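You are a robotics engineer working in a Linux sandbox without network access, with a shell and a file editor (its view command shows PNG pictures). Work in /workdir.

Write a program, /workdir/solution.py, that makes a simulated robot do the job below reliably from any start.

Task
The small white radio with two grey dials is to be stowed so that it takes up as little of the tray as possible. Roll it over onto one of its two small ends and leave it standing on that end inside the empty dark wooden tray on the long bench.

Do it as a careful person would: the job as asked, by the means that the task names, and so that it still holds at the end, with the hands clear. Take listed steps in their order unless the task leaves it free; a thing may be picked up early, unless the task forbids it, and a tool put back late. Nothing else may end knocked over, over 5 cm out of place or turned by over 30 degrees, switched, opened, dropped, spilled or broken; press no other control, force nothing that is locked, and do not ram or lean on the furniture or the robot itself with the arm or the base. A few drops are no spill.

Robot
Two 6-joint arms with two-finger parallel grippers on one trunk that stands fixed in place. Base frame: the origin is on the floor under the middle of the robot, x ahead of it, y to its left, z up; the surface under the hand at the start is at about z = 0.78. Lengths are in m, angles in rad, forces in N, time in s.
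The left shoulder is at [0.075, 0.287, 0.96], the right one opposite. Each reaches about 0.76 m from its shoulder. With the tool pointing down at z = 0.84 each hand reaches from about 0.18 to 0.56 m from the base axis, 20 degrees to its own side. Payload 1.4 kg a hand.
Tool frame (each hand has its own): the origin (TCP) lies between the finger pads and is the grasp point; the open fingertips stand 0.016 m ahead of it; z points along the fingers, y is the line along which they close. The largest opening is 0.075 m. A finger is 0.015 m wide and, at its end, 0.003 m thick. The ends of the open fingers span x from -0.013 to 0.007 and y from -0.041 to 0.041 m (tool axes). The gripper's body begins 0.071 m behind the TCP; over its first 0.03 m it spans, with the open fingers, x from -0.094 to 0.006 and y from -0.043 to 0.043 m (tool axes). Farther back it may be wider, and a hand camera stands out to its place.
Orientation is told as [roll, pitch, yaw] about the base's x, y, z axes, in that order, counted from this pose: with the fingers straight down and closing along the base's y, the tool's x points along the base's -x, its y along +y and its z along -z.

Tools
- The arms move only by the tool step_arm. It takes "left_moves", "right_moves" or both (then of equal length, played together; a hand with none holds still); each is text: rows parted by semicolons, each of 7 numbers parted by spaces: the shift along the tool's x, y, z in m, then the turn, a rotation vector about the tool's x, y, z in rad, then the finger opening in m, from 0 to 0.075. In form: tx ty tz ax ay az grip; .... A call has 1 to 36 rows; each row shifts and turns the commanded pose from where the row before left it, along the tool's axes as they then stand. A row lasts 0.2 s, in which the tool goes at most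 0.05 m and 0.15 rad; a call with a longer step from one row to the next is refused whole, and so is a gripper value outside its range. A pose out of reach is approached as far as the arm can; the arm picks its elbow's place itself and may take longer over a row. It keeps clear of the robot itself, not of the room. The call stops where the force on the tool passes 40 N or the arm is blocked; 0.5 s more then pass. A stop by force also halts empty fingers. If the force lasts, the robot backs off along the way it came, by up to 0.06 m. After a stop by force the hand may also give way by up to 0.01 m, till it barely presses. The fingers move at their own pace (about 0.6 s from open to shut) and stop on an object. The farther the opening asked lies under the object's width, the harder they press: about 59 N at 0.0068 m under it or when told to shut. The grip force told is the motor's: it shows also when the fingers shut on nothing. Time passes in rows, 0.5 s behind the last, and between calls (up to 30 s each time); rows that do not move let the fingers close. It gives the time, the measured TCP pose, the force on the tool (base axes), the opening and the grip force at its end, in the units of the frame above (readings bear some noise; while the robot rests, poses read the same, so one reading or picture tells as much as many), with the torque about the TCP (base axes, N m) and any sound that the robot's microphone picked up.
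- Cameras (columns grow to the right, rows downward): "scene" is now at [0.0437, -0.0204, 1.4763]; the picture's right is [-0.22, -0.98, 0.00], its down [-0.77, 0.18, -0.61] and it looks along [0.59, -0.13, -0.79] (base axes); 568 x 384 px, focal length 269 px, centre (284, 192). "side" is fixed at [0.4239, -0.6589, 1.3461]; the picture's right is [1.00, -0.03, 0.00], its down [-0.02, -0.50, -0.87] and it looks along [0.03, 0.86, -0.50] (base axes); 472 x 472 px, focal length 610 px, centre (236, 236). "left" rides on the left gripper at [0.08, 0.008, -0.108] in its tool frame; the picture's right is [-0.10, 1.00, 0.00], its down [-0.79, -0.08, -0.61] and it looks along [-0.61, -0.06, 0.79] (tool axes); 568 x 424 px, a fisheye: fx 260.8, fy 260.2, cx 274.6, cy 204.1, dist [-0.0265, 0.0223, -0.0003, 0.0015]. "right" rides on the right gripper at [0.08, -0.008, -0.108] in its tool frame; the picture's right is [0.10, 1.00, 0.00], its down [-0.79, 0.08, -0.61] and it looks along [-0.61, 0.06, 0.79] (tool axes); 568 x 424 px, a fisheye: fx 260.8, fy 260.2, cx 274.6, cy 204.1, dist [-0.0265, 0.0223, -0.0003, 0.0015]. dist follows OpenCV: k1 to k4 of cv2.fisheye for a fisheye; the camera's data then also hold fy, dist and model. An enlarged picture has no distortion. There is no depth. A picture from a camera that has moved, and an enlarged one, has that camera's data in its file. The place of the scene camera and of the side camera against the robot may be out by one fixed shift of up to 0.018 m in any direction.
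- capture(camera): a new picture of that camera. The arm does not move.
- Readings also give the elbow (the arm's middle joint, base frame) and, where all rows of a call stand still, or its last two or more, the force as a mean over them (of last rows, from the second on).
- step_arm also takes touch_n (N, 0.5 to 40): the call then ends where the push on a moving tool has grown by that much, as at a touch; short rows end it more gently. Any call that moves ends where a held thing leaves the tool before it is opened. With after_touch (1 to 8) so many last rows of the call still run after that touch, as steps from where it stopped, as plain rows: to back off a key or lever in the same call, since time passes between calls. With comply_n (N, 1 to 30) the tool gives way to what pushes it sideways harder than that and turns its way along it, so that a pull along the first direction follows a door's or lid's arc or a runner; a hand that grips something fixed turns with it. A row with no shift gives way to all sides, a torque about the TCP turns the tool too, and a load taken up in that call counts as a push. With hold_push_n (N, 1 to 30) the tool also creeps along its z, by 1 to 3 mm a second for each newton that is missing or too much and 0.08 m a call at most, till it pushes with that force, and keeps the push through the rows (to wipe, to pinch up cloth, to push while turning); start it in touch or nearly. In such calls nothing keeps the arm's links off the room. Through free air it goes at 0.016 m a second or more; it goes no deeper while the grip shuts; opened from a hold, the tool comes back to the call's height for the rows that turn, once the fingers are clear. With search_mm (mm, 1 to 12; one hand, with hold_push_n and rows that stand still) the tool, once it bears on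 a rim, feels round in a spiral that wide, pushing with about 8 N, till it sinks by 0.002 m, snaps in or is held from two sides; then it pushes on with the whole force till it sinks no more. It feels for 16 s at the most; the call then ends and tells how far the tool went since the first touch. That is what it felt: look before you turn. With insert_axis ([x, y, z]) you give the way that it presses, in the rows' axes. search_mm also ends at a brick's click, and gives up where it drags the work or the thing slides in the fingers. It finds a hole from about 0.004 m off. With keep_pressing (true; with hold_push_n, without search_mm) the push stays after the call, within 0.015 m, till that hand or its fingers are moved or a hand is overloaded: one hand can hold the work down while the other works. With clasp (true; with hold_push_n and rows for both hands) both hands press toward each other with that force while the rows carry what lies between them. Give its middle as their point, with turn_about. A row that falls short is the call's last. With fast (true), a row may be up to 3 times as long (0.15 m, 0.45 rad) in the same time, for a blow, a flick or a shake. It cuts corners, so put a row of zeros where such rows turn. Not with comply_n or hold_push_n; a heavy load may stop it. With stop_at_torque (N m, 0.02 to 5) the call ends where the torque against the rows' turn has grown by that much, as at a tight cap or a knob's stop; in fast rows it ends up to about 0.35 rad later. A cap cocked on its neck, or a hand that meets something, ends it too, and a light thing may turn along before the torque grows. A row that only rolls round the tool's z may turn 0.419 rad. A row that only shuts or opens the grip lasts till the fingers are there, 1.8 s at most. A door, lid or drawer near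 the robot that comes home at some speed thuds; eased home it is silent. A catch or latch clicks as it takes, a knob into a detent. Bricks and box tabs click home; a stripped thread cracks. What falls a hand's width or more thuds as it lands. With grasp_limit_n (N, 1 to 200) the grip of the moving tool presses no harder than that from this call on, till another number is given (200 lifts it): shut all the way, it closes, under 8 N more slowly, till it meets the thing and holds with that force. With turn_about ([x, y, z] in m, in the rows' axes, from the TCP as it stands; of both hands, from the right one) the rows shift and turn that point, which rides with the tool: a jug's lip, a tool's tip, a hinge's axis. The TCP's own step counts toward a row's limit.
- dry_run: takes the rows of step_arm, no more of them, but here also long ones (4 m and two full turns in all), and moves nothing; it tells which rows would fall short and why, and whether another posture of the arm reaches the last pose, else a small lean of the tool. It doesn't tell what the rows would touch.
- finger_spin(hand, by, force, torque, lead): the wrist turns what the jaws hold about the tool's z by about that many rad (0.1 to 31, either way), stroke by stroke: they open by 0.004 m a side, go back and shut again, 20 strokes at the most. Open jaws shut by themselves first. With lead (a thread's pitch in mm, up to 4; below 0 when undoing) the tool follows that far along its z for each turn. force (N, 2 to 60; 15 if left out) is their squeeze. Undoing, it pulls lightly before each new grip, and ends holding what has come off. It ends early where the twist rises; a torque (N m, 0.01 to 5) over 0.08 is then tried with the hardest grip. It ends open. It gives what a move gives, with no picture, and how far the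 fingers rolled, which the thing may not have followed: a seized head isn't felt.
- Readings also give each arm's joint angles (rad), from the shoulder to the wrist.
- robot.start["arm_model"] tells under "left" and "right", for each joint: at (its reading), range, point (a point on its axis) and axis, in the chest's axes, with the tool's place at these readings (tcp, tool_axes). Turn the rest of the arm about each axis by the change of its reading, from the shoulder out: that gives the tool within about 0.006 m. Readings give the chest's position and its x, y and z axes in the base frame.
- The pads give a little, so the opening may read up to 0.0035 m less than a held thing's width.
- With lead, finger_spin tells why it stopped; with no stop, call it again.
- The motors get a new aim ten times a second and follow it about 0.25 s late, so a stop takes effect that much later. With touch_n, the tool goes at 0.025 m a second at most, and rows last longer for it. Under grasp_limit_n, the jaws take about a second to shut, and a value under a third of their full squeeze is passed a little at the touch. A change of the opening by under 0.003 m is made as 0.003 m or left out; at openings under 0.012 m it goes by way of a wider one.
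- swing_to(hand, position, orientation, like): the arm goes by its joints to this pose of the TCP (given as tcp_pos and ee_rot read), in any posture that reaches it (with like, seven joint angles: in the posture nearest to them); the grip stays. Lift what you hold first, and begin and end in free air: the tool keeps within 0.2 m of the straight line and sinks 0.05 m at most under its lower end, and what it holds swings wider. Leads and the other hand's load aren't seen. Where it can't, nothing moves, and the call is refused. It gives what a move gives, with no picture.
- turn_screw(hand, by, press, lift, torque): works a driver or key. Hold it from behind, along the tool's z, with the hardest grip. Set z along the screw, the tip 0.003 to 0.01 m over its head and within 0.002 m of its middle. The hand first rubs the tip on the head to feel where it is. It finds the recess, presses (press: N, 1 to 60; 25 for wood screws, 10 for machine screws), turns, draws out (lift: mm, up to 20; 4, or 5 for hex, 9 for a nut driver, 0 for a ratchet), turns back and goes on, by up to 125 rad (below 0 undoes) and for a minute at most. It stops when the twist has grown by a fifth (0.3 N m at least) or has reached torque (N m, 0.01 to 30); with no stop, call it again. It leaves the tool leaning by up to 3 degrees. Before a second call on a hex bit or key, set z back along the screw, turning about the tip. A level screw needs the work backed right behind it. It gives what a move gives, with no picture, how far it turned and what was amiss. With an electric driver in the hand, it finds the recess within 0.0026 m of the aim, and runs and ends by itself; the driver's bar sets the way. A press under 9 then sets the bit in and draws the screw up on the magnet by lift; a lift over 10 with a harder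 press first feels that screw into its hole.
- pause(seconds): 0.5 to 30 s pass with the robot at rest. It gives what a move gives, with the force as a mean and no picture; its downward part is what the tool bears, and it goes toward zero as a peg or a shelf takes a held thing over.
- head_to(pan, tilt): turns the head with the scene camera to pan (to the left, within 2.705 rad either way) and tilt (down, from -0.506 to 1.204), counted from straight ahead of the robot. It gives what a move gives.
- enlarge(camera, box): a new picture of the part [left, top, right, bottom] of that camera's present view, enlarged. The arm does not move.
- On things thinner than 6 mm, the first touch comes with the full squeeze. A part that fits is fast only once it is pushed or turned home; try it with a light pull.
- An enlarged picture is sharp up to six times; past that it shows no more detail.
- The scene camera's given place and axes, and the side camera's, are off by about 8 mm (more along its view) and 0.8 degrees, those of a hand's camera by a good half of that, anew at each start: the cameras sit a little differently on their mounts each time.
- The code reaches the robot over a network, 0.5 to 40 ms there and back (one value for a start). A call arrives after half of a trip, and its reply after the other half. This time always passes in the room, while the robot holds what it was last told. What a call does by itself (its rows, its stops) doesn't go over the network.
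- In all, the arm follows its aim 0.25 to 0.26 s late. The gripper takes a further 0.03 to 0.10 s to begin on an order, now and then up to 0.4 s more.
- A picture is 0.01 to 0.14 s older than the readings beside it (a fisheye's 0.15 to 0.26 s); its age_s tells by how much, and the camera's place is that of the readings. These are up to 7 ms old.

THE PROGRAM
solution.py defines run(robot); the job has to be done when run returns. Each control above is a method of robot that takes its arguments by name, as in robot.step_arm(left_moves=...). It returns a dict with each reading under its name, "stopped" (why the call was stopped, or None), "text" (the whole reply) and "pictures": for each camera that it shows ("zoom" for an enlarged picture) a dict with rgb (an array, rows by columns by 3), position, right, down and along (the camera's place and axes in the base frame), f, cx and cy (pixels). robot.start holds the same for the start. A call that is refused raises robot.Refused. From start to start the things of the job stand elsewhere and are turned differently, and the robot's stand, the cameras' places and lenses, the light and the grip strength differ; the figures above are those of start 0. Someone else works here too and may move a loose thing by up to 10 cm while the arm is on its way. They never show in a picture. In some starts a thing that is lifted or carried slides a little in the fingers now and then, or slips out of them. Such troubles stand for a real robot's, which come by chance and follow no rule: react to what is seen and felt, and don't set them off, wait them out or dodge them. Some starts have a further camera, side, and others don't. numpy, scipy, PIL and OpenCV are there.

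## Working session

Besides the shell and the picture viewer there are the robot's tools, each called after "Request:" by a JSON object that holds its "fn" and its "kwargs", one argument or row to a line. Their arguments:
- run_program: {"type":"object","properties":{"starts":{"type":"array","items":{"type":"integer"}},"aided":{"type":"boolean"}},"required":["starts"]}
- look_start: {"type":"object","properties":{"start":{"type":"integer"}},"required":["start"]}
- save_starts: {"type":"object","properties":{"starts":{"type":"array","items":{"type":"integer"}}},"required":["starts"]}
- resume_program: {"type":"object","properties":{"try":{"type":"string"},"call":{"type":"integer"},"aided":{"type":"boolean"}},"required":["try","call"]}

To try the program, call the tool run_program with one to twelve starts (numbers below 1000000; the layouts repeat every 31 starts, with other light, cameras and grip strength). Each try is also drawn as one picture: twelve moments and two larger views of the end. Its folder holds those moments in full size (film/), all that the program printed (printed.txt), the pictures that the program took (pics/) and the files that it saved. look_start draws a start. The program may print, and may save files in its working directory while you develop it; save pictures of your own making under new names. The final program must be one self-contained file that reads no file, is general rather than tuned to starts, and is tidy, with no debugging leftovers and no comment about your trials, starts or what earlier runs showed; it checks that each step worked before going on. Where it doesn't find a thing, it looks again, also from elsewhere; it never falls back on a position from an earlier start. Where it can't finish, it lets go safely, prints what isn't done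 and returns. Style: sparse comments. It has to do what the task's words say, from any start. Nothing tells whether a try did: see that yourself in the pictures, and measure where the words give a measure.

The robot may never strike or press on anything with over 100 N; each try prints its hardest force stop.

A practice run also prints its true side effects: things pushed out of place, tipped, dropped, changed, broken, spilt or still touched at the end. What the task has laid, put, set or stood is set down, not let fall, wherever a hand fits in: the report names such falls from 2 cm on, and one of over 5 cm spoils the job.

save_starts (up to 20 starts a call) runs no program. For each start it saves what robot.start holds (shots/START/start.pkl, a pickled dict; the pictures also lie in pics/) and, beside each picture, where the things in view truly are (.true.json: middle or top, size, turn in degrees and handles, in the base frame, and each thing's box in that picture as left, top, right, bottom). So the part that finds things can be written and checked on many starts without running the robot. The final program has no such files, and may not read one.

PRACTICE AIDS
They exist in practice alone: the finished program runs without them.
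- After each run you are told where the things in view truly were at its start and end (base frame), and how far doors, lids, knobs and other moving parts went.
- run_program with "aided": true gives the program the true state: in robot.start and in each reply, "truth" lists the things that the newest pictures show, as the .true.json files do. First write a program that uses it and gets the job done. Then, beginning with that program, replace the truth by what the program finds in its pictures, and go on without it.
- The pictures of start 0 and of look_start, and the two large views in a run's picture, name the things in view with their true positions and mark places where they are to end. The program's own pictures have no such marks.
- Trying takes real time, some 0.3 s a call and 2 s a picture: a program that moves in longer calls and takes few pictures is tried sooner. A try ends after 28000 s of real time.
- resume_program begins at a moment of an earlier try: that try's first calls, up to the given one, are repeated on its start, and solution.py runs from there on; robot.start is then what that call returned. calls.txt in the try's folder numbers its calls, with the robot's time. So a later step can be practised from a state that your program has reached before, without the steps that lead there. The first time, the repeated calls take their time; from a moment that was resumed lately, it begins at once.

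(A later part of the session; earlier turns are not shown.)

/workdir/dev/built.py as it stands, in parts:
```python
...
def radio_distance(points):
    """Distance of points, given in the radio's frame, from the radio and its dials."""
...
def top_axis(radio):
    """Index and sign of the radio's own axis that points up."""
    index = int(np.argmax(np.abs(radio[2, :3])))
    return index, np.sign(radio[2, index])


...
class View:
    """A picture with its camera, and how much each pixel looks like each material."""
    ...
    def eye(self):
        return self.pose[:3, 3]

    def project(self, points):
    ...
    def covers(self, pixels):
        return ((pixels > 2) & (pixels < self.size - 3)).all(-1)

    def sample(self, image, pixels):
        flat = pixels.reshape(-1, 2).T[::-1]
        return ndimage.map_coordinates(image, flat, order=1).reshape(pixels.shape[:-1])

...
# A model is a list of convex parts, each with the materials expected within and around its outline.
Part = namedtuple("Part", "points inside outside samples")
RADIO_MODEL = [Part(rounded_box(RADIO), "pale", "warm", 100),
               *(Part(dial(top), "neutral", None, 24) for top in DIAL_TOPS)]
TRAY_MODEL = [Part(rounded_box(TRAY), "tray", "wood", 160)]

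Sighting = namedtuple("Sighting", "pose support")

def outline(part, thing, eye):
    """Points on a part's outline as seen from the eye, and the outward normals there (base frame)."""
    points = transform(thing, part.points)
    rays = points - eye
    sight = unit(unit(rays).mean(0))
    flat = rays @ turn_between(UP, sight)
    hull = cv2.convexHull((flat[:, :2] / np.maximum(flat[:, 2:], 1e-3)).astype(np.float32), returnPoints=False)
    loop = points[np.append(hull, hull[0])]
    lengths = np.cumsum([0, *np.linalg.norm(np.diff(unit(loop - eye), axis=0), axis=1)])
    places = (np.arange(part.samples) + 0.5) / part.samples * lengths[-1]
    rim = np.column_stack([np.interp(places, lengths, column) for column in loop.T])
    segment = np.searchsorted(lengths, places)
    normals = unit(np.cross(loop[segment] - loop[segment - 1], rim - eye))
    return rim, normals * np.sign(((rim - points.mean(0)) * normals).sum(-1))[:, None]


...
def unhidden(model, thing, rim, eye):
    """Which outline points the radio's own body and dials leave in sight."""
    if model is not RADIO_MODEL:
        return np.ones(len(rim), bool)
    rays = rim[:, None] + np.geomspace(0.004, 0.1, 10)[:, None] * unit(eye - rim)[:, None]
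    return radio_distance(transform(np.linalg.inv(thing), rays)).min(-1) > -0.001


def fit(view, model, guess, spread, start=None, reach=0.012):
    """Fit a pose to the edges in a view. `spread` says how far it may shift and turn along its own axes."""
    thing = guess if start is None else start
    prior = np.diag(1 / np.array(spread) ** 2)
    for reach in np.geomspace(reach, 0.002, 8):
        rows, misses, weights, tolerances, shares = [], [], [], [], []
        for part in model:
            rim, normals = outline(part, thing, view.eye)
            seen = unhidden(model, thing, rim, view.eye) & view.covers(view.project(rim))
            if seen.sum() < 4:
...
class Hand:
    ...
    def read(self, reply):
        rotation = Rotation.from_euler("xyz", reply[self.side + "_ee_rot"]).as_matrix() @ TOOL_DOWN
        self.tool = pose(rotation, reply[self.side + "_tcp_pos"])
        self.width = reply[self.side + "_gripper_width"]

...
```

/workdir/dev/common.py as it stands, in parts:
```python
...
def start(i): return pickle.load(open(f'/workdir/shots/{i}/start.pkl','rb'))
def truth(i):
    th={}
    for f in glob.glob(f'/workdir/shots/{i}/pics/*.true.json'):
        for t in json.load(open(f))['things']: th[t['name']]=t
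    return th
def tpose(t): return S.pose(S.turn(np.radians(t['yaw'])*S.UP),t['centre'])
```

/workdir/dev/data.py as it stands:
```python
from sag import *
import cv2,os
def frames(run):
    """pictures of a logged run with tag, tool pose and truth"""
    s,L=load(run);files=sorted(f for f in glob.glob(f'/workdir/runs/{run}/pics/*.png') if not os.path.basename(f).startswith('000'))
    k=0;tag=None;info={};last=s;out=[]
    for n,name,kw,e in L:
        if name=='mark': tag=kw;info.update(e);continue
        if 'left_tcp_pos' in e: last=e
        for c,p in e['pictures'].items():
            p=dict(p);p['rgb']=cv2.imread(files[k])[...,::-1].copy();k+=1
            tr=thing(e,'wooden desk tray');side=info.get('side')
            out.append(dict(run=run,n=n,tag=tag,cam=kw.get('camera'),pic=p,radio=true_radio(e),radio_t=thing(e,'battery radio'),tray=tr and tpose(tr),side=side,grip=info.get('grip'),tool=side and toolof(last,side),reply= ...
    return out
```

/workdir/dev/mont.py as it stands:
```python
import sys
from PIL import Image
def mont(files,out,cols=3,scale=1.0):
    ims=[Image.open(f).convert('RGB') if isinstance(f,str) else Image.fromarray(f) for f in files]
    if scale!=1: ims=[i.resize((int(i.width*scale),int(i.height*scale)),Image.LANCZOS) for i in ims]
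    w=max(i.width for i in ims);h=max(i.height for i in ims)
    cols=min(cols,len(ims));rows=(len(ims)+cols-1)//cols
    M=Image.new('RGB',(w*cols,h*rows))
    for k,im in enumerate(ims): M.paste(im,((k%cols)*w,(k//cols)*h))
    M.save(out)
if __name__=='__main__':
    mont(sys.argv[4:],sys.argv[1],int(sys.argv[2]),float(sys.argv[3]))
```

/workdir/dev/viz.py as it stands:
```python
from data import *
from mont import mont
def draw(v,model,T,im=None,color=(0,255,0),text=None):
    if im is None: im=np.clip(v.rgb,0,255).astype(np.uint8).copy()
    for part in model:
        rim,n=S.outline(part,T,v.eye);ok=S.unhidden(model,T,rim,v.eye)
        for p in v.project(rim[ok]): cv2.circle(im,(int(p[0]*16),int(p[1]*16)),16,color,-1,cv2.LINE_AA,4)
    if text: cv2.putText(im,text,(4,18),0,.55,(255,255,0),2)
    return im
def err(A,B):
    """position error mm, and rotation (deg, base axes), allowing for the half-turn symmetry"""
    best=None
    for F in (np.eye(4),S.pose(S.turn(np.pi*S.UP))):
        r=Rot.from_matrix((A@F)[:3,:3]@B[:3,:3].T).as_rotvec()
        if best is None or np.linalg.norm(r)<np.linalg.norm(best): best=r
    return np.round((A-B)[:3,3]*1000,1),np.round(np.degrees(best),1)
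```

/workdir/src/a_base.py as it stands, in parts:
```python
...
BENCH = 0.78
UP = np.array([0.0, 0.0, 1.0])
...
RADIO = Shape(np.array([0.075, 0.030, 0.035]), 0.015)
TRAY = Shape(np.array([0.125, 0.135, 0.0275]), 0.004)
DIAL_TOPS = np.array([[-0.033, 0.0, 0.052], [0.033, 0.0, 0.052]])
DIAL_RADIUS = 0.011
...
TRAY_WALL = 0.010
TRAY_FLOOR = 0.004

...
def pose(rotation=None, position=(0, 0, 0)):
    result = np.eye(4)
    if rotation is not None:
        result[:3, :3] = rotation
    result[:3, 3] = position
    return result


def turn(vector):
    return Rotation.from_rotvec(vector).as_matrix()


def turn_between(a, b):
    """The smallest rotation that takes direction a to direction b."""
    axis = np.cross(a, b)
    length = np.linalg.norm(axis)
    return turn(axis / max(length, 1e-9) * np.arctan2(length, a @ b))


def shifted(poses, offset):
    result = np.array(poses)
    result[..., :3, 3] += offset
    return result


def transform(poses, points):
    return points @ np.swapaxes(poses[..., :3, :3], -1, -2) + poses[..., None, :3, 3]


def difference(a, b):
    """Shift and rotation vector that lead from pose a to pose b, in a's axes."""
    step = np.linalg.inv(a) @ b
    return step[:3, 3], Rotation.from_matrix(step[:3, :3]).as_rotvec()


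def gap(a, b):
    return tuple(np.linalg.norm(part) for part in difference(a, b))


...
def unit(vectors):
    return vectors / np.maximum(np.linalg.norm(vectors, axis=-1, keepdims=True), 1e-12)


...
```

View /workdir/dev/m2.png

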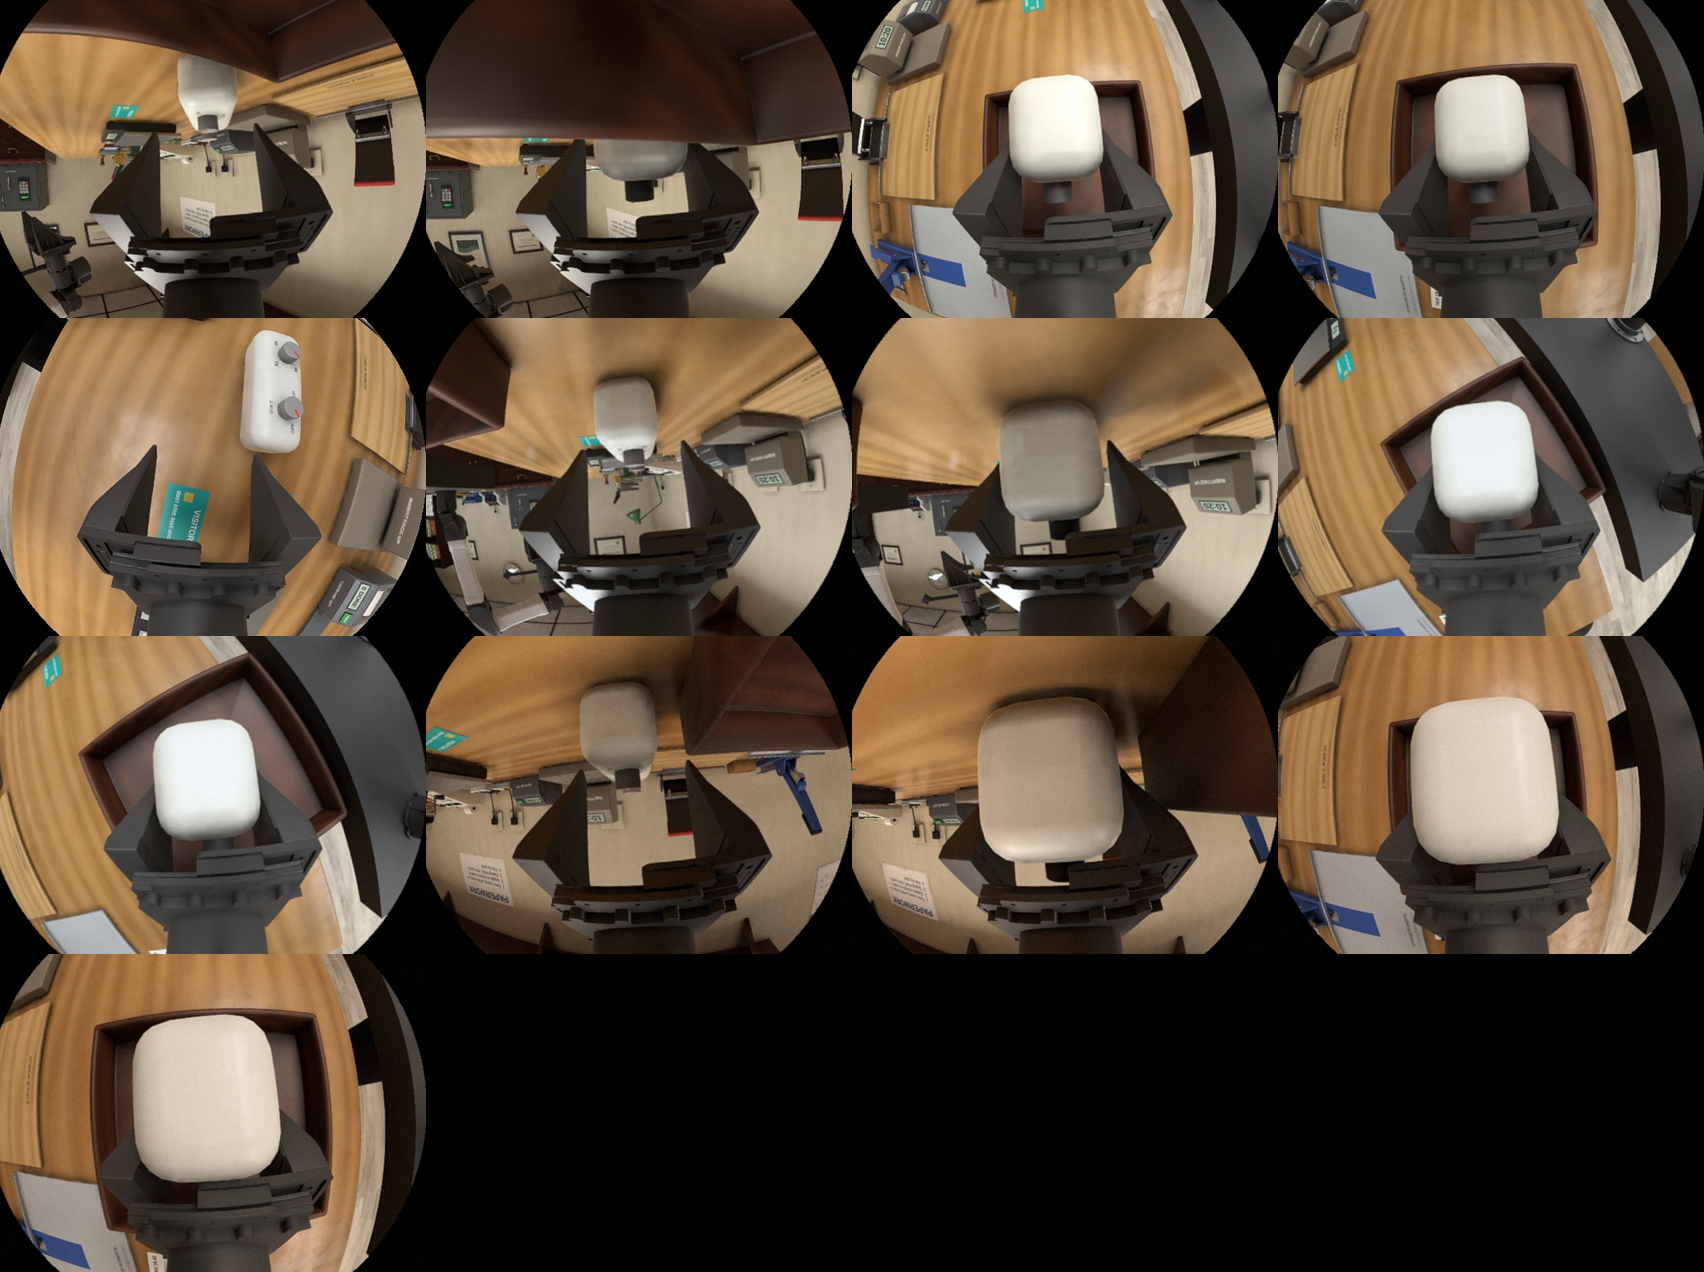

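```bash
cd /workdir/dev; cat > col.py <<'EOF'
from viz import *
def stats(v,R,tray):
    L=np.log(v.rgb+3);w=L[...,0]-L[...,2];rg=L[...,0]-L[...,1];g=v.rgb[...,1]
    m=(v.maps['wood']>0.9)&(g>60)
    out=[np.median(w[m]),np.median(rg[m]),np.median(g[m]),m.mean()]
    for T,part in ((R,S.RADIO_MODEL[0]),(tray,S.TRAY_MODEL[0])):
        if T is None: out+=[np.nan]*3;continue
        rim,n=S.outline(part,T,v.eye);P=np.vstack([rim.mean(0)+(rim-rim.mean(0))*s for s in (.2,.4,.6)]) if T is R else rim-0.02*n
        px=v.project(P);ok=v.covers(px)
        if ok.sum()<10: out+=[np.nan]*3;continue
        out+=[np.median(v.sample(a,px[ok])) for a in (w,rg,g)]
    if v.fisheye is not None:
        sl=(slice(385,420),slice(240,320));out+=[np.median(a[sl]) for a in (w,rg,g)]
    return np.round(out,2)
print('wood w rg g share | radio w rg g | tray | gripper')
for i in range(0,31):
    s=start(i);t=truth(i)
    for c in ('scene','right'):
        print(i,c,stats(S.View(s['pictures'][c]),tpose(t['battery radio']),tpose(t['wooden desk tray'])))
for i in range(6):
    for f in frames(f'007_start{i}'):
        if f['tag'] in ('pre','at','low') and f['cam']!='scene': print(i,f['tag'],f['cam'],stats(S.View(f['pic']),f['radio'],f['tray']))
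EOF
python col.py | sed 's/  */ /g'
```

```text
wood w rg g share | radio w rg g | tray | gripper
0 scene [ 0.84 0.32 118.77 0.22 0.14 0.04 204.47 0.77 0.44 39.56]
0 right [ 0.9 0.36 116.33 0.35 0.3 0.12 129.89 1.02 0.57 29.94 0.26 0.13 35.6 ]
1 scene [ 0.8 0.31 108.25 0.21 0.12 0.04 172.6 0.82 0.46 31.83]
1 right [ 0.79 0.3 121.55 0.37 0.08 0.02 206.21 0.98 0.54 33.54 0.12 0.06 34.57]
2 scene [ 0.8 0.31 115.97 0.19 0.11 0.04 184.49 0.58 0.38 31.57]
2 right [ 0.73 0.28 129.65 0.31 0.04 0.01 213.84 0.91 0.54 33.62 0.07 0.04 46.08]
3 scene [ 0.78 0.28 118.36 0.22 0.07 -0. 203.14 0.62 0.36 40.08]
3 right [ 0.81 0.31 119.91 0.34 0.32 0.13 146.22 0.75 0.37 37.85 0.14 0.06 37.6 ]
4 scene [ 0.8 0.31 113.89 0.19 0.09 0.03 190.36 0.7 0.43 42.37]
4 right [ 0.82 0.31 125.41 0.28 0.75 0.29 118.62 0.58 0.25 42.98 0.14 0.05 43.32]
5 scene [ 0.81 0.29 112.02 0.2 0.1 0.01 191.81 0.69 0.41 43.12]
5 right [ 0.82 0.33 134.51 0.48 0.14 0.08 202.49 0.61 0.32 92.92 0.2 0.12 37.11]
6 scene [ 0.85 0.32 129.27 0.24 0.15 0.05 191.27 1. 0.54 41.46]
6 right [ 0.82 0.3 135.45 0.3 0.24 0.08 169.34 0.85 0.47 43.39 0.16 0.06 47.25]
7 scene [ 0.86 0.35 100.22 0.16 0.17 0.08 167.55 0.75 0.44 36.75]
7 right [ 0.77 0.28 121.72 0.37 0.15 0.04 113.98 0.96 0.52 26.74 0.07 0.02 37.97]
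8 scene [ 0.8 0.29 113.69 0.21 0.13 0.03 195.13 0.9 0.46 30.92]
8 right [ 0.85 0.31 133. 0.37 0.25 0.09 181.6 1.11 0.56 30.4 0.17 0.06 39.24]
9 scene [ 0.79 0.3 121.88 0.23 0.07 0.01 220.79 0.75 0.45 44.06]
9 right [ 0.83 0.32 131.1 0.36 0.18 0.09 46.93 0.92 0.54 34.33 0.16 0.09 40.64]
10 scene [ 0.75 0.31 91.58 0.17 0.04 0.02 156.71 0.41 0.27 29.17]
10 right [ 0.72 0.28 153.03 0.32 0.05 0.01 245.29 0.65 0.41 43.09 0.06 0.04 48. ]
11 scene [ 0.72 0.27 113.89 0.2 0.01 -0.01 188.28 0.51 0.34 41.86]
11 right [ 0.75 0.29 131.92 0.35 0.2 0.09 158.17 0.91 0.49 33.61 0.07 0.04 42.27]
12 scene [ 0.81 0.32 154.09 0.15 0.16 0.07 203.87 0.68 0.41 53.8 ]
12 right [ 0.84 0.33 125.57 0.34 0.16 0.07 170.03 0.83 0.4 57.31 0.2 0.1 38.02]
13 scene [ 0.84 0.32 142.88 0.27 0.14 0.05 222.88 0.62 0.39 54.87]
13 right [ 0.8 0.31 156.68 0.36 0.1 0.04 237.11 1.05 0.56 44.42 0.13 0.07 57.61]
14 scene [ 0.81 0.33 105.03 0.16 0.15 0.07 135.81 0.78 0.48 30.78]
14 right [ 0.79 0.3 122.2 0.35 0.1 0.03 172.17 0.87 0.51 34.62 0.13 0.06 35.51]
15 scene [ 0.8 0.3 121.38 0.21 0.11 0.03 188.98 0.63 0.38 43.17]
15 right [ 0.76 0.28 147.44 0.34 0.08 0.02 217.71 0.89 0.44 37.61 0.12 0.05 49.94]
16 scene [ 0.8 0.3 129.63 0.26 0.09 0.02 203.6 0.7 0.42 46.16]
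16 right [ 0.81 0.29 143.8 0.35 0.12 0.02 206.83 0.91 0.5 46.84 0.16 0.05 38.91]
17 scene [ 0.86 0.33 124.29 0.25 0.15 0.06 203.89 0.72 0.43 46.51]
17 right [ 0.89 0.36 124.73 0.34 0.38 0.17 105.86 0.98 0.56 30.66 0.21 0.12 37.49]
18 scene [ 0.77 0.31 108.58 0.28 0.06 0.02 208.02 0.59 0.39 37.4 ]
18 right [ 0.8 0.32 114. 0.35 0.09 0.03 190.89 0.95 0.54 30.96 0.11 0.06 35.57]
19 scene [ 0.8 0.29 121.12 0.17 0.09 0.02 197.93 0.6 0.36 42.77]
19 right [ 0.82 0.3 141.43 0.34 0.12 0.03 222.89 1.04 0.57 33.28 0.19 0.08 46.64]
20 scene [ 0.72 0.27 145.74 0.13 0.04 0.02 51.16 0.69 0.41 38.66]
20 right [ 0.66 0.22 163.52 0.28 -0.02 -0.02 251.6 0.7 0.42 49.08 0. -0.02 47.95]
21 scene [ 0.77 0.28 132.71 0.21 0.1 0.02 186.59 0.68 0.34 50.62]
21 right [ 0.79 0.29 106.29 0.31 0.1 0.02 150.72 0.93 0.48 28.02 0.13 0.05 35.18]
22 scene [ 0.74 0.29 105.42 0.22 0.07 0.02 137.7 0.93 0.49 31.02]
22 right [ 0.71 0.26 110.6 0.36 0.08 0. 130.63 0.85 0.45 23.85 0.01 -0.01 32.79]
23 scene [ 0.75 0.26 142.8 0.21 0.04 -0. 218.64 0.78 0.42 42.22]
23 right [ 0.72 0.24 173.28 0.3 0.05 0. 230.96 0.65 0.34 78.76 0.09 0.02 52.63]
24 scene [ 0.75 0.26 113.56 0.2 0.06 -0.01 185.43 0.57 0.33 37.51]
24 right [ 0.86 0.34 122.99 0.34 0.19 0.09 144.34 0.79 0.37 39.61 0.19 0.1 33.69]
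25 scene [ 0.75 0.27 133.71 0.21 0.08 0.01 194.48 0.55 0.34 42.09]
25 right [ 0.69 0.24 164.46 0.3 0.02 -0.01 243.01 0.62 0.26 63.75 0.05 0.01 53.11]
26 scene [ 0.86 0.3 100.19 0.21 0.13 0.01 178.05 0.72 0.39 32.69]
26 right [ 0.94 0.35 115.97 0.29 0.31 0.14 45.74 0.77 0.34 104.4 0.26 0.11 40.24]
27 scene [ 0.81 0.32 126.94 0.19 0.14 0.06 180.48 0.69 0.41 39.62]
27 right [ 0.81 0.31 131. 0.33 0.15 0.05 184.13 1.07 0.52 35.41 0.15 0.07 41.65]
28 scene [ 0.87 0.31 135.43 0.19 0.18 0.05 206.1 0.98 0.49 41.79]
28 right [ 0.77 0.26 137.69 0.35 0.1 0.01 196.33 0.77 0.42 35.78 0.12 0.02 44.83]
29 scene [ 0.76 0.28 126.48 0.29 0.1 0.04 175.48 0.8 0.41 51.24]
29 right [ 0.79 0.3 115.93 0.31 0.09 0.05 46.11 0.81 0.35 82.04 0.09 0.05 40. ]
30 scene [ 0.85 0.32 91.5 0.14 0.15 0.05 132.23 0.91 0.52 21.26]
30 right [ 0.79 0.28 146.27 0.28 0.12 0.01 202.97 0.78 0.45 46.06 0.13 0.04 46.45]
0 pre left [ 0.76 0.28 135.49 0.19 0.1 0.03 187.28 0.9 0.53 23.2 0.47 0.22 18.87]
0 at left [ 0.64 0.24 141.57 0.02 0.65 0.4 53.35 0.51 0.33 37.29 0.61 0.27 19.42]
0 low left [ 0.75 0.28 124.76 0.3 0.07 0.01 219.83 0.65 0.36 34.6 0.09 0.04 58.72]
1 pre right [ 0.8 0.31 111.76 0.25 0.22 0.08 103.15 0.86 0.49 39.12 0.65 0.26 24.05]
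1 at right [ 0.8 0.31 119.61 0.3 0.28 0.12 125.33 0.77 0.4 41.93 0.67 0.26 27.42]
1 low right [ 0.77 0.29 133.51 0.29 0.06 0.01 240.42 0.65 0.36 35.77 0.08 0.04 64.09]
2 pre right [ 0.7 0.27 128.68 0.5 0.03 0.01 213.86 nan nan nan 0.07 0.04 50.41]
2 pre left [ 0.68 0.25 127.7 0.25 0.2 0.07 136.93 0.93 0.48 23.54 0.38 0.17 27.03]
2 at left [ 0.66 0.25 127.77 0.34 0.2 0.07 134.89 nan nan nan 0.51 0.22 28.18]
2 low left [ 0.73 0.26 135.82 0.27 -0.03 -0.02 245. 0.87 0.48 33.65 0.02 0.01 65.91]
3 pre left [ 0.9 0.35 106.68 0.19 0.33 0.14 114.58 0.88 0.5 24.87 0.81 0.35 18.84]
3 at left [ 0.89 0.36 111.61 0.22 0.31 0.14 141.46 1. 0.48 17.77 0.84 0.36 21.82]
3 low left [ 0.86 0.34 116.65 0.28 0.16 0.07 206.16 0.39 0.22 35.93 0.19 0.1 50.39]
4 pre right [ 0.85 0.32 100.09 0.21 0.24 0.09 113.18 0.95 0.5 28.32 0.76 0.29 24.58]
4 at right [ 0.77 0.28 116.8 0.04 nan nan nan 0.43 0.14 11.02 0.72 0.27 21.02]
4 low right [ 0.74 0.28 132.53 0.26 0.11 0.03 173.73 0.3 0.17 111.07 0.14 0.06 46.77]
5 pre left [ 0.8 0.28 152.64 0.36 0.14 0.03 223.02 0.77 0.44 34.73 0.24 0.08 37.87]
5 pre left [ 0.82 0.28 150.65 0.32 0.19 0.06 182.39 0.83 0.41 49.05 0.44 0.17 29.67]
5 at left [ 0.81 0.29 132.73 0.37 0.27 0.09 162.07 0.82 0.4 36.4 0.56 0.22 28.85]
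5 low left [ 0.78 0.28 159.89 0.32 0. 0. 254.72 0.45 0.24 54.11 0.13 0.04 71.31]
```

```bash
cd /workdir; python - <<'EOF'
import re
p='src/a_base.py';s=open(p).read()
s=s.replace("[[-0.033, 0.0, 0.052], [0.033, 0.0, 0.052]]","[[-0.033, -0.003, 0.052], [0.033, -0.003, 0.052]]")
open(p,'w').write(s)
EOF
cat > src/d1_cam.py <<'EOF'


# ---------------------------------------------------------------- seeing

def ramp(values, low, high):
    return np.clip((values - low) / (high - low), 0, 1)


def materials(rgb):
    """How much each pixel looks like each material; the bench's wood sets white balance and exposure."""
    logs = np.log(rgb + 3)
    red, green, blue = logs.transpose(2, 0, 1)
    bench = (red - blue > 0.6) & (red - green < 0.46 * (red - blue)) & (green > np.log(60))
    usual = np.log(WOOD)
    red, green, blue = (logs - (np.median(logs[bench], axis=0) - usual if bench.sum() > 500 else 0)).transpose(2, 0, 1)
    warmth, light = red - blue, green - usual[1]
    redness = (red - green) / np.maximum(warmth, 0.2)
    neutral = ramp(warmth, 0.55, 0.35)
    pale = neutral * ramp(light, -0.9, -0.4)
    tray = ramp(warmth, 0.15, 0.35) * ramp(redness, 0.44, 0.52) * ramp(light, -0.2, -0.5)
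    return {"light": light, "neutral": neutral, "pale": pale, "not pale": 1 - pale,
            "white": neutral * ramp(light, -0.1, 0.25), "wood": (1 - neutral) * ramp(redness, 0.54, 0.46),
            "tray": tray, "not tray": 1 - tray}


class View:
    """A picture with its camera. `cover` gives the distance of points from things that may hide others."""

    def __init__(self, picture, cover=None):
        self.pose = pose(Rotation.from_matrix(np.column_stack(
            [picture["right"], picture["down"], picture["along"]])).as_matrix(), picture["position"])
        self.eye = self.pose[:3, 3]
        self.focal = np.array([picture["f"], picture.get("fy", picture["f"])])
        self.centre = np.array([picture["cx"], picture["cy"]]) - 0.5
        self.fisheye = picture["dist"] if picture.get("model") == "fisheye" else None
        self.rgb = cv2.GaussianBlur(picture["rgb"].astype(np.float32), (0, 0), 0.8)
        self.size = np.array(self.rgb.shape[1::-1])
        self.maps = materials(self.rgb)
        self.cover = cover

    def project(self, points):
        local = (points - self.eye) @ self.pose[:3, :3]
        across = np.maximum(np.linalg.norm(local[..., :2], axis=-1, keepdims=True), 1e-9)
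        theta = np.minimum(np.arctan2(across, local[..., 2:]), 1.5)
        if self.fisheye is None:
            spread = np.tan(theta)
        else:
            spread = theta * np.polyval([*self.fisheye[::-1], 1], theta ** 2)
        return self.centre + self.focal * local[..., :2] / across * spread

    def in_frame(self, pixels):
        return ((pixels > 2) & (pixels < self.size - 3)).all(-1)

    def in_sight(self, points, own=None):
        rays = points[:, None] + np.linspace(0.004, 0.2, 50)[:, None] * unit(self.eye - points)[:, None]
        before_eye = (self.eye - rays) @ self.pose[:3, 2] < 0
        seen = self.in_frame(self.project(points))
        for distance in filter(None, (self.cover, own)):
            seen &= ~((distance(rays) < -0.001) & before_eye).any(-1)
        return seen

    def sample(self, image, pixels):
        flat = pixels.reshape(-1, 2).T[::-1]
        return ndimage.map_coordinates(image, flat, order=1).reshape(pixels.shape[:-1])

    def likeness(self, material, points):
        return self.sample(self.maps[material], self.project(points))


def rounded_box(shape):
    grid = np.array([p for p in itertools.product(range(6), repeat=3) if sum(p) == 5], float)
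    octant = shape.half - shape.radius + shape.radius * unit(np.sin(grid * np.pi / 10))
    return np.vstack([octant * signs for signs in itertools.product((-1, 1), repeat=3)])


def dial(top):
    angles = np.linspace(0, 2 * np.pi, 24, endpoint=False)
    ring = top + DIAL_RADIUS * np.column_stack([np.cos(angles), np.sin(angles), 0 * angles])
    return np.vstack([ring, ring - (top[2] - RADIO.half[2]) * UP])


# A model is a list of convex parts, each with the materials expected within and around its outline.
Part = namedtuple("Part", "points inside outside samples")
RADIO_MODEL = [Part(rounded_box(RADIO), "pale", "not pale", 100),
               *(Part(dial(top), "neutral", None, 24) for top in DIAL_TOPS)]
TRAY_MODEL = [Part(rounded_box(TRAY), "tray", "not tray", 160)]

# Per part, `seen` is the share of its outline that is in sight and `found` the share that lies on an edge.
Sighting = namedtuple("Sighting", "pose seen found")


def outline(part, thing, eye):
    """Points on a part's outline as seen from the eye, and the outward normals there (base frame)."""
    points = transform(thing, part.points)
    rays = points - eye
    sight = unit(unit(rays).mean(0))
    flat = rays @ turn_between(UP, sight)
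    hull = cv2.convexHull((flat[:, :2] / np.maximum(flat[:, 2:], 1e-3)).astype(np.float32), returnPoints=False)
    loop = points[np.append(hull, hull[0])]
    lengths = np.cumsum([0, *np.linalg.norm(np.diff(unit(loop - eye), axis=0), axis=1)])
    places = (np.arange(part.samples) + 0.5) / part.samples * lengths[-1]
    rim = np.column_stack([np.interp(places, lengths, column) for column in loop.T])
    segment = np.searchsorted(lengths, places)
    normals = unit(np.cross(loop[segment] - loop[segment - 1], rim - eye))
    return rim, normals * np.sign(((rim - points.mean(0)) * normals).sum(-1))[:, None]


def lattice(extent, pitch, heights=(0.0,)):
    line = np.arange(-extent, extent + pitch / 2, pitch)
    return np.array(list(itertools.product(line, line, heights)))


def search(view, model, poses, offsets, band):
    """Each pose, shifted to where the main part's outline matches best, with its score; the best first."""
    part = model[0]._replace(samples=48)
    found = []
    for thing in poses:
        rim, normals = outline(part, thing, view.eye)
        inner = view.likeness(part.inside, rim - band * normals + offsets[:, None])
        outer = view.likeness(part.outside, rim + band * normals + offsets[:, None])
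        core = view.likeness(part.inside, (rim[::3] + rim.mean(0)) / 2 + offsets[:, None])
        scores = (inner * (0.3 + 0.7 * outer)).mean(-1) * (0.7 + 0.3 * core.mean(-1))
        found.append((scores.max(), shifted(thing, offsets[np.argmax(scores)])))
    return sorted(found, key=lambda match: -match[0])


def edges(view, part, rim, normals, reach):
    """Look along each normal for the part's edge. Gives direction, distance (px), strength and px per m."""
    pixels = view.project(rim)
    stretch = (view.project(rim + 0.001 * normals) - pixels) / 0.001
    directions, scale = unit(stretch), np.median(np.linalg.norm(stretch, axis=-1))
    span = int(max(3, reach * scale))
    steps = np.arange(-span - 4, span + 5)
    lines = pixels[:, None] + steps[:, None] * directions[:, None]

    def either_side(material):
        values = ndimage.uniform_filter1d(view.sample(view.maps[material], lines), 3, axis=1)
        return values[:, 1:-7], values[:, 7:-1]

    inside = either_side(part.inside)[0]
    if part.outside:
        outside = either_side(part.outside)[1]
    else:
        inner_light, outer_light = either_side("light")
        outside = np.maximum(1 - either_side("neutral")[1], ramp(outer_light - inner_light, 0.1, 0.3))
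    colours = np.stack([view.sample(channel, lines) for channel in view.rgb.transpose(2, 0, 1)], axis=-1)
    slope = np.linalg.norm(np.gradient(colours, axis=1), axis=-1)
    before, middle, after = slope[:, 3:-5], slope[:, 4:-4], slope[:, 5:-3]
    peaks = (middle >= before) & (middle > after)
    strength = inside * outside * peaks * middle / (middle + 3) * view.in_frame(lines[:, 4:-4])
    best = np.arange(len(rim)), np.argmax(strength * (1 - 0.4 * (steps[4:-4] / span) ** 2), axis=1)
    fraction = 0.5 * (after - before)[best] / np.maximum((2 * middle - before - after)[best], 1e-6)
    distance = steps[4:-4][best[1]] + np.clip(fraction, -0.5, 0.5)
    return directions, distance, ramp(strength[best], 0.1, 0.5), scale


def fit(view, model, guess, spread, start=None, reach=0.012):
    """Fit a pose to the edges in a view. `spread` says how far it may shift and turn along its own axes."""
    thing = guess if start is None else start
    prior = np.diag(1 / np.array(spread) ** 2)
    nudges = np.array([pose(turn(n[3:]), n[:3]) for n in np.eye(6) * 1e-4])
    for reach in np.geomspace(reach, 0.002, 8):
        inverse = np.linalg.inv(thing)
        own = (lambda points: radio_distance(transform(inverse, points))) if model is RADIO_MODEL else None
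        seen, found, terms = np.zeros(len(model)), np.zeros(len(model)), []
        for index, part in enumerate(model):
            rim, normals = outline(part, thing, view.eye)
            visible = view.in_sight(rim, own)
            if visible.sum() < 4:
                continue
            rim, normals = rim[visible], normals[visible]
            directions, distance, strength, scale = edges(view, part, rim, normals, reach)
            moved = view.project(transform(thing @ nudges, transform(inverse, rim))) - view.project(rim)
            terms.append(((moved * directions).sum(-1).T / 1e-4, distance, strength,
                          np.full(len(rim), max(1.0, 0.3 * reach * scale))))
            seen[index] = visible.mean()
            found[index] = np.sum(strength * (np.abs(distance) < max(1.5, 0.0012 * scale))) / part.samples
        if not terms:
            break
        rows, misses, weights, tolerances = map(np.concatenate, zip(*terms))
        away, step = np.concatenate(difference(guess, thing)), np.zeros(6)
        for _ in range(5):
            trust = weights / (1 + ((misses - rows @ step) / tolerances) ** 2) / (2 * tolerances) ** 2
            step = np.linalg.solve(rows.T * trust @ rows + prior, rows.T * trust @ misses - prior @ away)
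        thing = thing @ pose(turn(step[3:]), step[:3])
    return Sighting(thing, seen, found)
EOF
cat > src/d2_find.py <<'EOF'


def seeds(view, material, height, size, count):
    """Places over the bench where a patch of that size stands out in that material."""
    grid = np.stack(np.meshgrid(np.arange(0.1, 0.9, 0.01), np.arange(-0.7, 0.7, 0.01), height), axis=-1)[:, :, 0]
    amount = view.likeness(material, grid)
    contrast = ndimage.gaussian_filter(amount, size * 25) - ndimage.gaussian_filter(amount, size * 75)
    peaks = (contrast == ndimage.maximum_filter(contrast, 7)) & (contrast > 0.1)
    return grid[peaks][np.argsort(-contrast[peaks])[:count]]


def spun(thing, step):
    return [pose(turn(yaw * UP) @ thing[:3, :3], thing[:3, 3]) for yaw in np.radians(np.arange(0, 180, step))]


def resting_spread(thing, shift, tilt, yaw):
    return [shift] * 3 + [yaw if axis == top_axis(thing)[0] else tilt for axis in range(3)]


def levelled(thing):
    index, sign = top_axis(thing)
    return pose(turn_between(sign * thing[:3, index], UP) @ thing[:3, :3], thing[:3, 3])


def tray_candidates(view):
    places = seeds(view, "tray", BENCH + TRAY.half[2], 0.25, 4)
    poses = [thing for place in places for thing in spun(pose(None, place), 7.5)]
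    return search(view, TRAY_MODEL, poses, lattice(0.08, 0.01), 0.012)


def refine_tray(view, guess):
    """The best fit near the guess, trying both ways round for the long side."""
    fits = []
    for yaw in (0, np.pi / 2):
        thing = search(view, TRAY_MODEL, [guess @ pose(turn(yaw * UP))], lattice(0.02, 0.005), 0.008)[0][1]
        fits.append(fit(view, TRAY_MODEL, thing, resting_spread(thing, 0.02, 0.012, 0.1), reach=0.016))
    return max(fits, key=lambda sighting: sighting.found[0])


def resting_radios(place):
    """The radio upright, on a face and on an end."""
    return [pose(turn_between(axis, UP), [place[0], place[1], BENCH + half])
            for axis, half in zip(np.eye(3), RADIO.half)]


def radio_candidates(view):
    """The best match for each white patch of about the radio's size."""
    matches = []
    for place in seeds(view, "white", BENCH + 0.05, 0.08, 8):
        poses = [thing for resting in resting_radios(place) for thing in spun(resting, 15)]
        matches.append(search(view, RADIO_MODEL, poses, lattice(0.048, 0.008), 0.007)[0])
    return sorted(matches, key=lambda match: -match[0])


def conviction(sighting):
    """How well body and dials bear a sighting out."""
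    return sighting.found[0] + 0.25 * np.sum(sighting.found[1:] - 0.4 * sighting.seen[1:])


def refine_radio(view, guess):
    """The best fit near the guess, over all ways in which the radio can lie."""
    fits = []
    for resting in resting_radios(guess[:3, 3]):
        body = search(view, RADIO_MODEL, spun(resting, 7.5), lattice(0.036, 0.006), 0.005)[0][1]
        spread = resting_spread(body, 0.02, 0.015, 0.15)
        body = fit(view, RADIO_MODEL[:1], body, spread).pose
        for flip in (np.eye(3), *(turn(np.pi * axis) for axis in np.eye(3))):
            fits.append(fit(view, RADIO_MODEL, levelled(body) @ pose(flip), spread, reach=0.004))
    return max(fits, key=conviction)
EOF
sed -i 's/^TRAY_FLOOR = 0.004/TRAY_FLOOR = 0.004\nWOOD = np.array([168.0, 125.0, 77.0])/' src/a_base.py
cd dev; python - <<'EOF'
p='viz.py';s=open(p).read()
s=s.replace("ok=S.unhidden(model,T,rim,v.eye)","ok=v.in_sight(rim,(lambda q:S.radio_distance(S.transform(np.linalg.inv(T),q))) if model is S.RADIO_MODEL else None)")
open(p,'w').write(s)
EOF
cat > t3.py <<'EOF'
from viz import *
import time
for i in range(6):
    for f in frames(f'007_start{i}'):
        if f['tag'] in('overview','end'):
            v=S.View(f['pic']);t=time.time()
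            c=S.tray_candidates(v);T=S.refine_tray(v,c[0][1]);t1=time.time()
            rc=S.radio_candidates(v);R0=rc[0][1]
            print(i,f['tag'],'tray',round(c[0][0],2),T.found,*err(T.pose,f['tray']),round(t1-t,1),'| radio',np.round([m[0] for m in rc[:3]],2),err(R0,f['radio'])[0],round(time.time()-t1,1))
        if f['tag'] in('zoom radio','zoom end'):
            v=S.View(f['pic']);t=time.time();R=S.refine_radio(v,R0)
            print('    ',f['tag'],R.seen,R.found,round(S.conviction(R),2),*err(R.pose,f['radio']),np.round(np.degrees(S.gap(R.pose,f['radio'])[1])),round(time.time()-t,1))
            if f['tag']=='zoom end': T=S.refine_tray(v,T.pose);print('     tray',T.found,*err(T.pose,f['tray']))
EOF
python t3.py
```

```text
0 overview tray 0.93 [0.7665] [-8.6 -7.7 -2.3] [0.1 0.4 0.5] 0.1 | radio [0.9  0.73 0.57] [-8. -9.  0.] 0.5
     zoom radio [1. 1. 1.] [0.98   0.9583 0.7917] 1.22 [  3.6  -9.8 -14.4] [-0.   0.6  0.4] 1.0 0.5
0 end tray 0.87 [0.7623] [-8.7 -7.7 -2.2] [0.1 0.4 0.5] 0.1 | radio [0.81 0.73 0.58] [  3. -11.  -4.] 0.5
     zoom end [1.     0.625  0.5833] [0.901  0.625  0.5417] 1.07 [-4.6 -7.8 -5.7] [-0.1  0.1 -0.2] 0.0 0.5
     tray [0.7404] [-10.3  -8.2   1.8] [-0.   0.9  0.6]
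1 overview tray 0.87 [0.8965] [ 17.7  -7.4 -12.2] [-0.1  0.1 -0.6] 0.1 | radio [0.95 0.93 0.65] [13. -8.  0.] 0.5
     zoom radio [0.95 1.   1.  ] [0.9158 0.894  0.875 ] 1.16 [ 24.8 -10.4 -19.4] [-0.4 -0.1  0.3] 1.0 0.5
1 end tray 0.83 [0.909] [ 17.4  -7.5 -12. ] [-0.1  0.1 -0.6] 0.2 | radio [0.97 0.66 0.61] [13. -5. -4.] 0.5
     zoom end [1.     0.     0.2917] [0.9119 0.     0.0833] 0.9 [ 24.3  -3.3 -23.9] [  -0.2   -0.8 -179.5] 180.0 0.5
     tray [0.7056] [ 17.9  -7.1 -10.8] [-0.3  0.2 -0.6]
2 overview tray 0.97 [0.868] [ 7.   0.5 -0.7] [ 0.3  0.4 -0.3] 0.1 | radio [0.96 0.64 0.63] [10.  3.  0.] 0.5
     zoom radio [0.95 1.   1.  ] [0.8222 0.9256 0.9056] 1.08 [12.7 -1.9 -9.1] [0.3 0.1 0.1] 0.0 0.6
2 end tray 0.91 [0.8725] [ 7.   0.5 -0.7] [ 0.3  0.4 -0.3] 0.1 | radio [0.9  0.64 0.63] [12. -1. -4.] 0.5
     zoom end [1.     0.25   0.4583] [0.92   0.1764 0.3357] 0.98 [ 11.4   2.3 -11.1] [-0.1  0.6  0. ] 1.0 0.5
     tray [0.7712] [ 4.9 -0.2  3.2] [0.2 0.7 0. ]
3 overview tray 0.97 [0.8576] [0.5 0.4 0.6] [-0.   0.1  0.5] 0.1 | radio [0.95 0.95 0.69] [-34.   7.  40.] 0.5
     zoom radio [1. 1. 1.] [1.     0.9547 0.8728] 1.26 [ 9.1  0.6 -6.2] [-0.3  0.3  0. ] 0.0 0.6
3 end tray 0.93 [0.8318] [0.5 0.5 0.6] [-0.   0.1  0.5] 0.1 | radio [0.72 0.71 0.58] [ 45.   9. -49.] 0.6
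     zoom end [1.     0.5417 0.5833] [0.8909 0.5355 0.5833] 1.06 [  8.4   3.2 -10. ] [-0.4 -0.2 -0.2] 0.0 0.6
     tray [0.7445] [0.9 0.9 1. ] [-0.2  0.1  0.5]
4 overview tray 0.89 [0.8903] [-5.6  7.9  0.5] [ 0.1  0.3 -0.1] 0.2 | radio [0.99 0.98 0.62] [-7.  5.  0.] 0.6
     zoom radio [1. 1. 1.] [1.     0.7265 0.9583] 1.22 [  5.6   6.5 -12.7] [0.6 0.3 0.1] 1.0 0.7
4 end tray 0.79 [0.8651] [-5.1  8.   0.4] [ 0.1  0.2 -0. ] 0.2 | radio [0.97 0.96 0.63] [ 4. 10. -9.] 0.6
     zoom end [1. 1. 1.] [0.9031 0.9326 0.9808] 1.18 [-1.6  9.  -4.3] [ 0.1 -0.2 -0.1] 0.0 0.6
     tray [0.8285] [-5.8  7.8  2.4] [0.3 0.2 0. ]
5 overview tray 0.98 [0.9865] [-7.6  1.2 14.3] [ 0.   0.1 -0.3] 0.1 | radio [0.99 0.97 0.68] [ 4. -2.  0.] 0.6
     zoom radio [1. 1. 1.] [0.98   0.9191 0.8039] 1.21 [-1.5 -0.7  4.7] [ 0.   0.2 -0.7] 1.0 0.7
5 end tray 0.92 [0.9866] [-7.7  1.1 14.3] [ 0.   0.1 -0.3] 0.1 | radio [0.79 0.68 0.59] [ 45.  15. -49.] 0.6
     zoom end [1.     0.5417 0.4583] [0.9097 0.5417 0.4167] 1.05 [-1.5  3.1  6.3] [-0.   0.  -0.7] 1.0 0.6
     tray [0.8249] [-8.9  1.2 16.5] [-0.1 -0.1 -0.3]
```

```bash
cd /workdir; cat >> src/d2_find.py <<'EOF'


def hand_distance(points, width):
    """Roughly the distance of points, given in the tool frame, from the fingers and the gripper's body."""
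    x, y, depth = points[..., 0], np.abs(points[..., 1]) - width / 2, 0.017 - points[..., 2]
    fingers = np.max([-y, y - 0.005 - 0.36 * depth, x - 0.009, -x - 0.014 - depth, -depth], axis=0)
    body = np.max([0.072 - depth, x - 0.012, np.abs(points[..., 1]) - 0.06], axis=0)
    return np.minimum(fingers, body)
EOF
cd dev; cat > t4.py <<'EOF'
from viz import *
ims=[]
def rays(v):
    u=np.stack(np.meshgrid(np.arange(0,568,2),np.arange(0,424,2)),-1)
    d=(u-v.centre)/v.focal;r=np.linalg.norm(d,axis=-1,keepdims=True);th=r.copy()
    for _ in range(8): th=r/np.polyval([*v.fisheye[::-1],1],th**2)
    return np.concatenate([d/np.maximum(r,1e-9)*np.sin(th),np.cos(th)],-1)@v.pose[:3,:3].T
for i,tag in ((2,'pre'),(2,'low'),(5,'pre'),(1,'back')):
    for f in frames(f'007_start{i}'):
        if f['tag']==tag and f['cam']!='scene':
            v=S.View(f['pic']);w=f['reply'][f['side']+'_gripper_width']
            P=v.eye+rays(v)[:,:,None]*np.linspace(.02,.25,120)[:,None]
            m=(S.hand_distance(S.transform(np.linalg.inv(f['tool']),P),w)<-0.001).any(-1).astype(np.uint8)
            im=(255*(f['pic']['rgb']/255)**.6).astype(np.uint8).copy()
            cs,_=cv2.findContours(m,cv2.RETR_LIST,cv2.CHAIN_APPROX_NONE);cv2.drawContours(im,[c*2 for c in cs],-1,(0,255,0),1)
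            ims.append(im);break
mont(ims,'m3.png',2)
EOF
python t4.py
```

```text
(no output)
```

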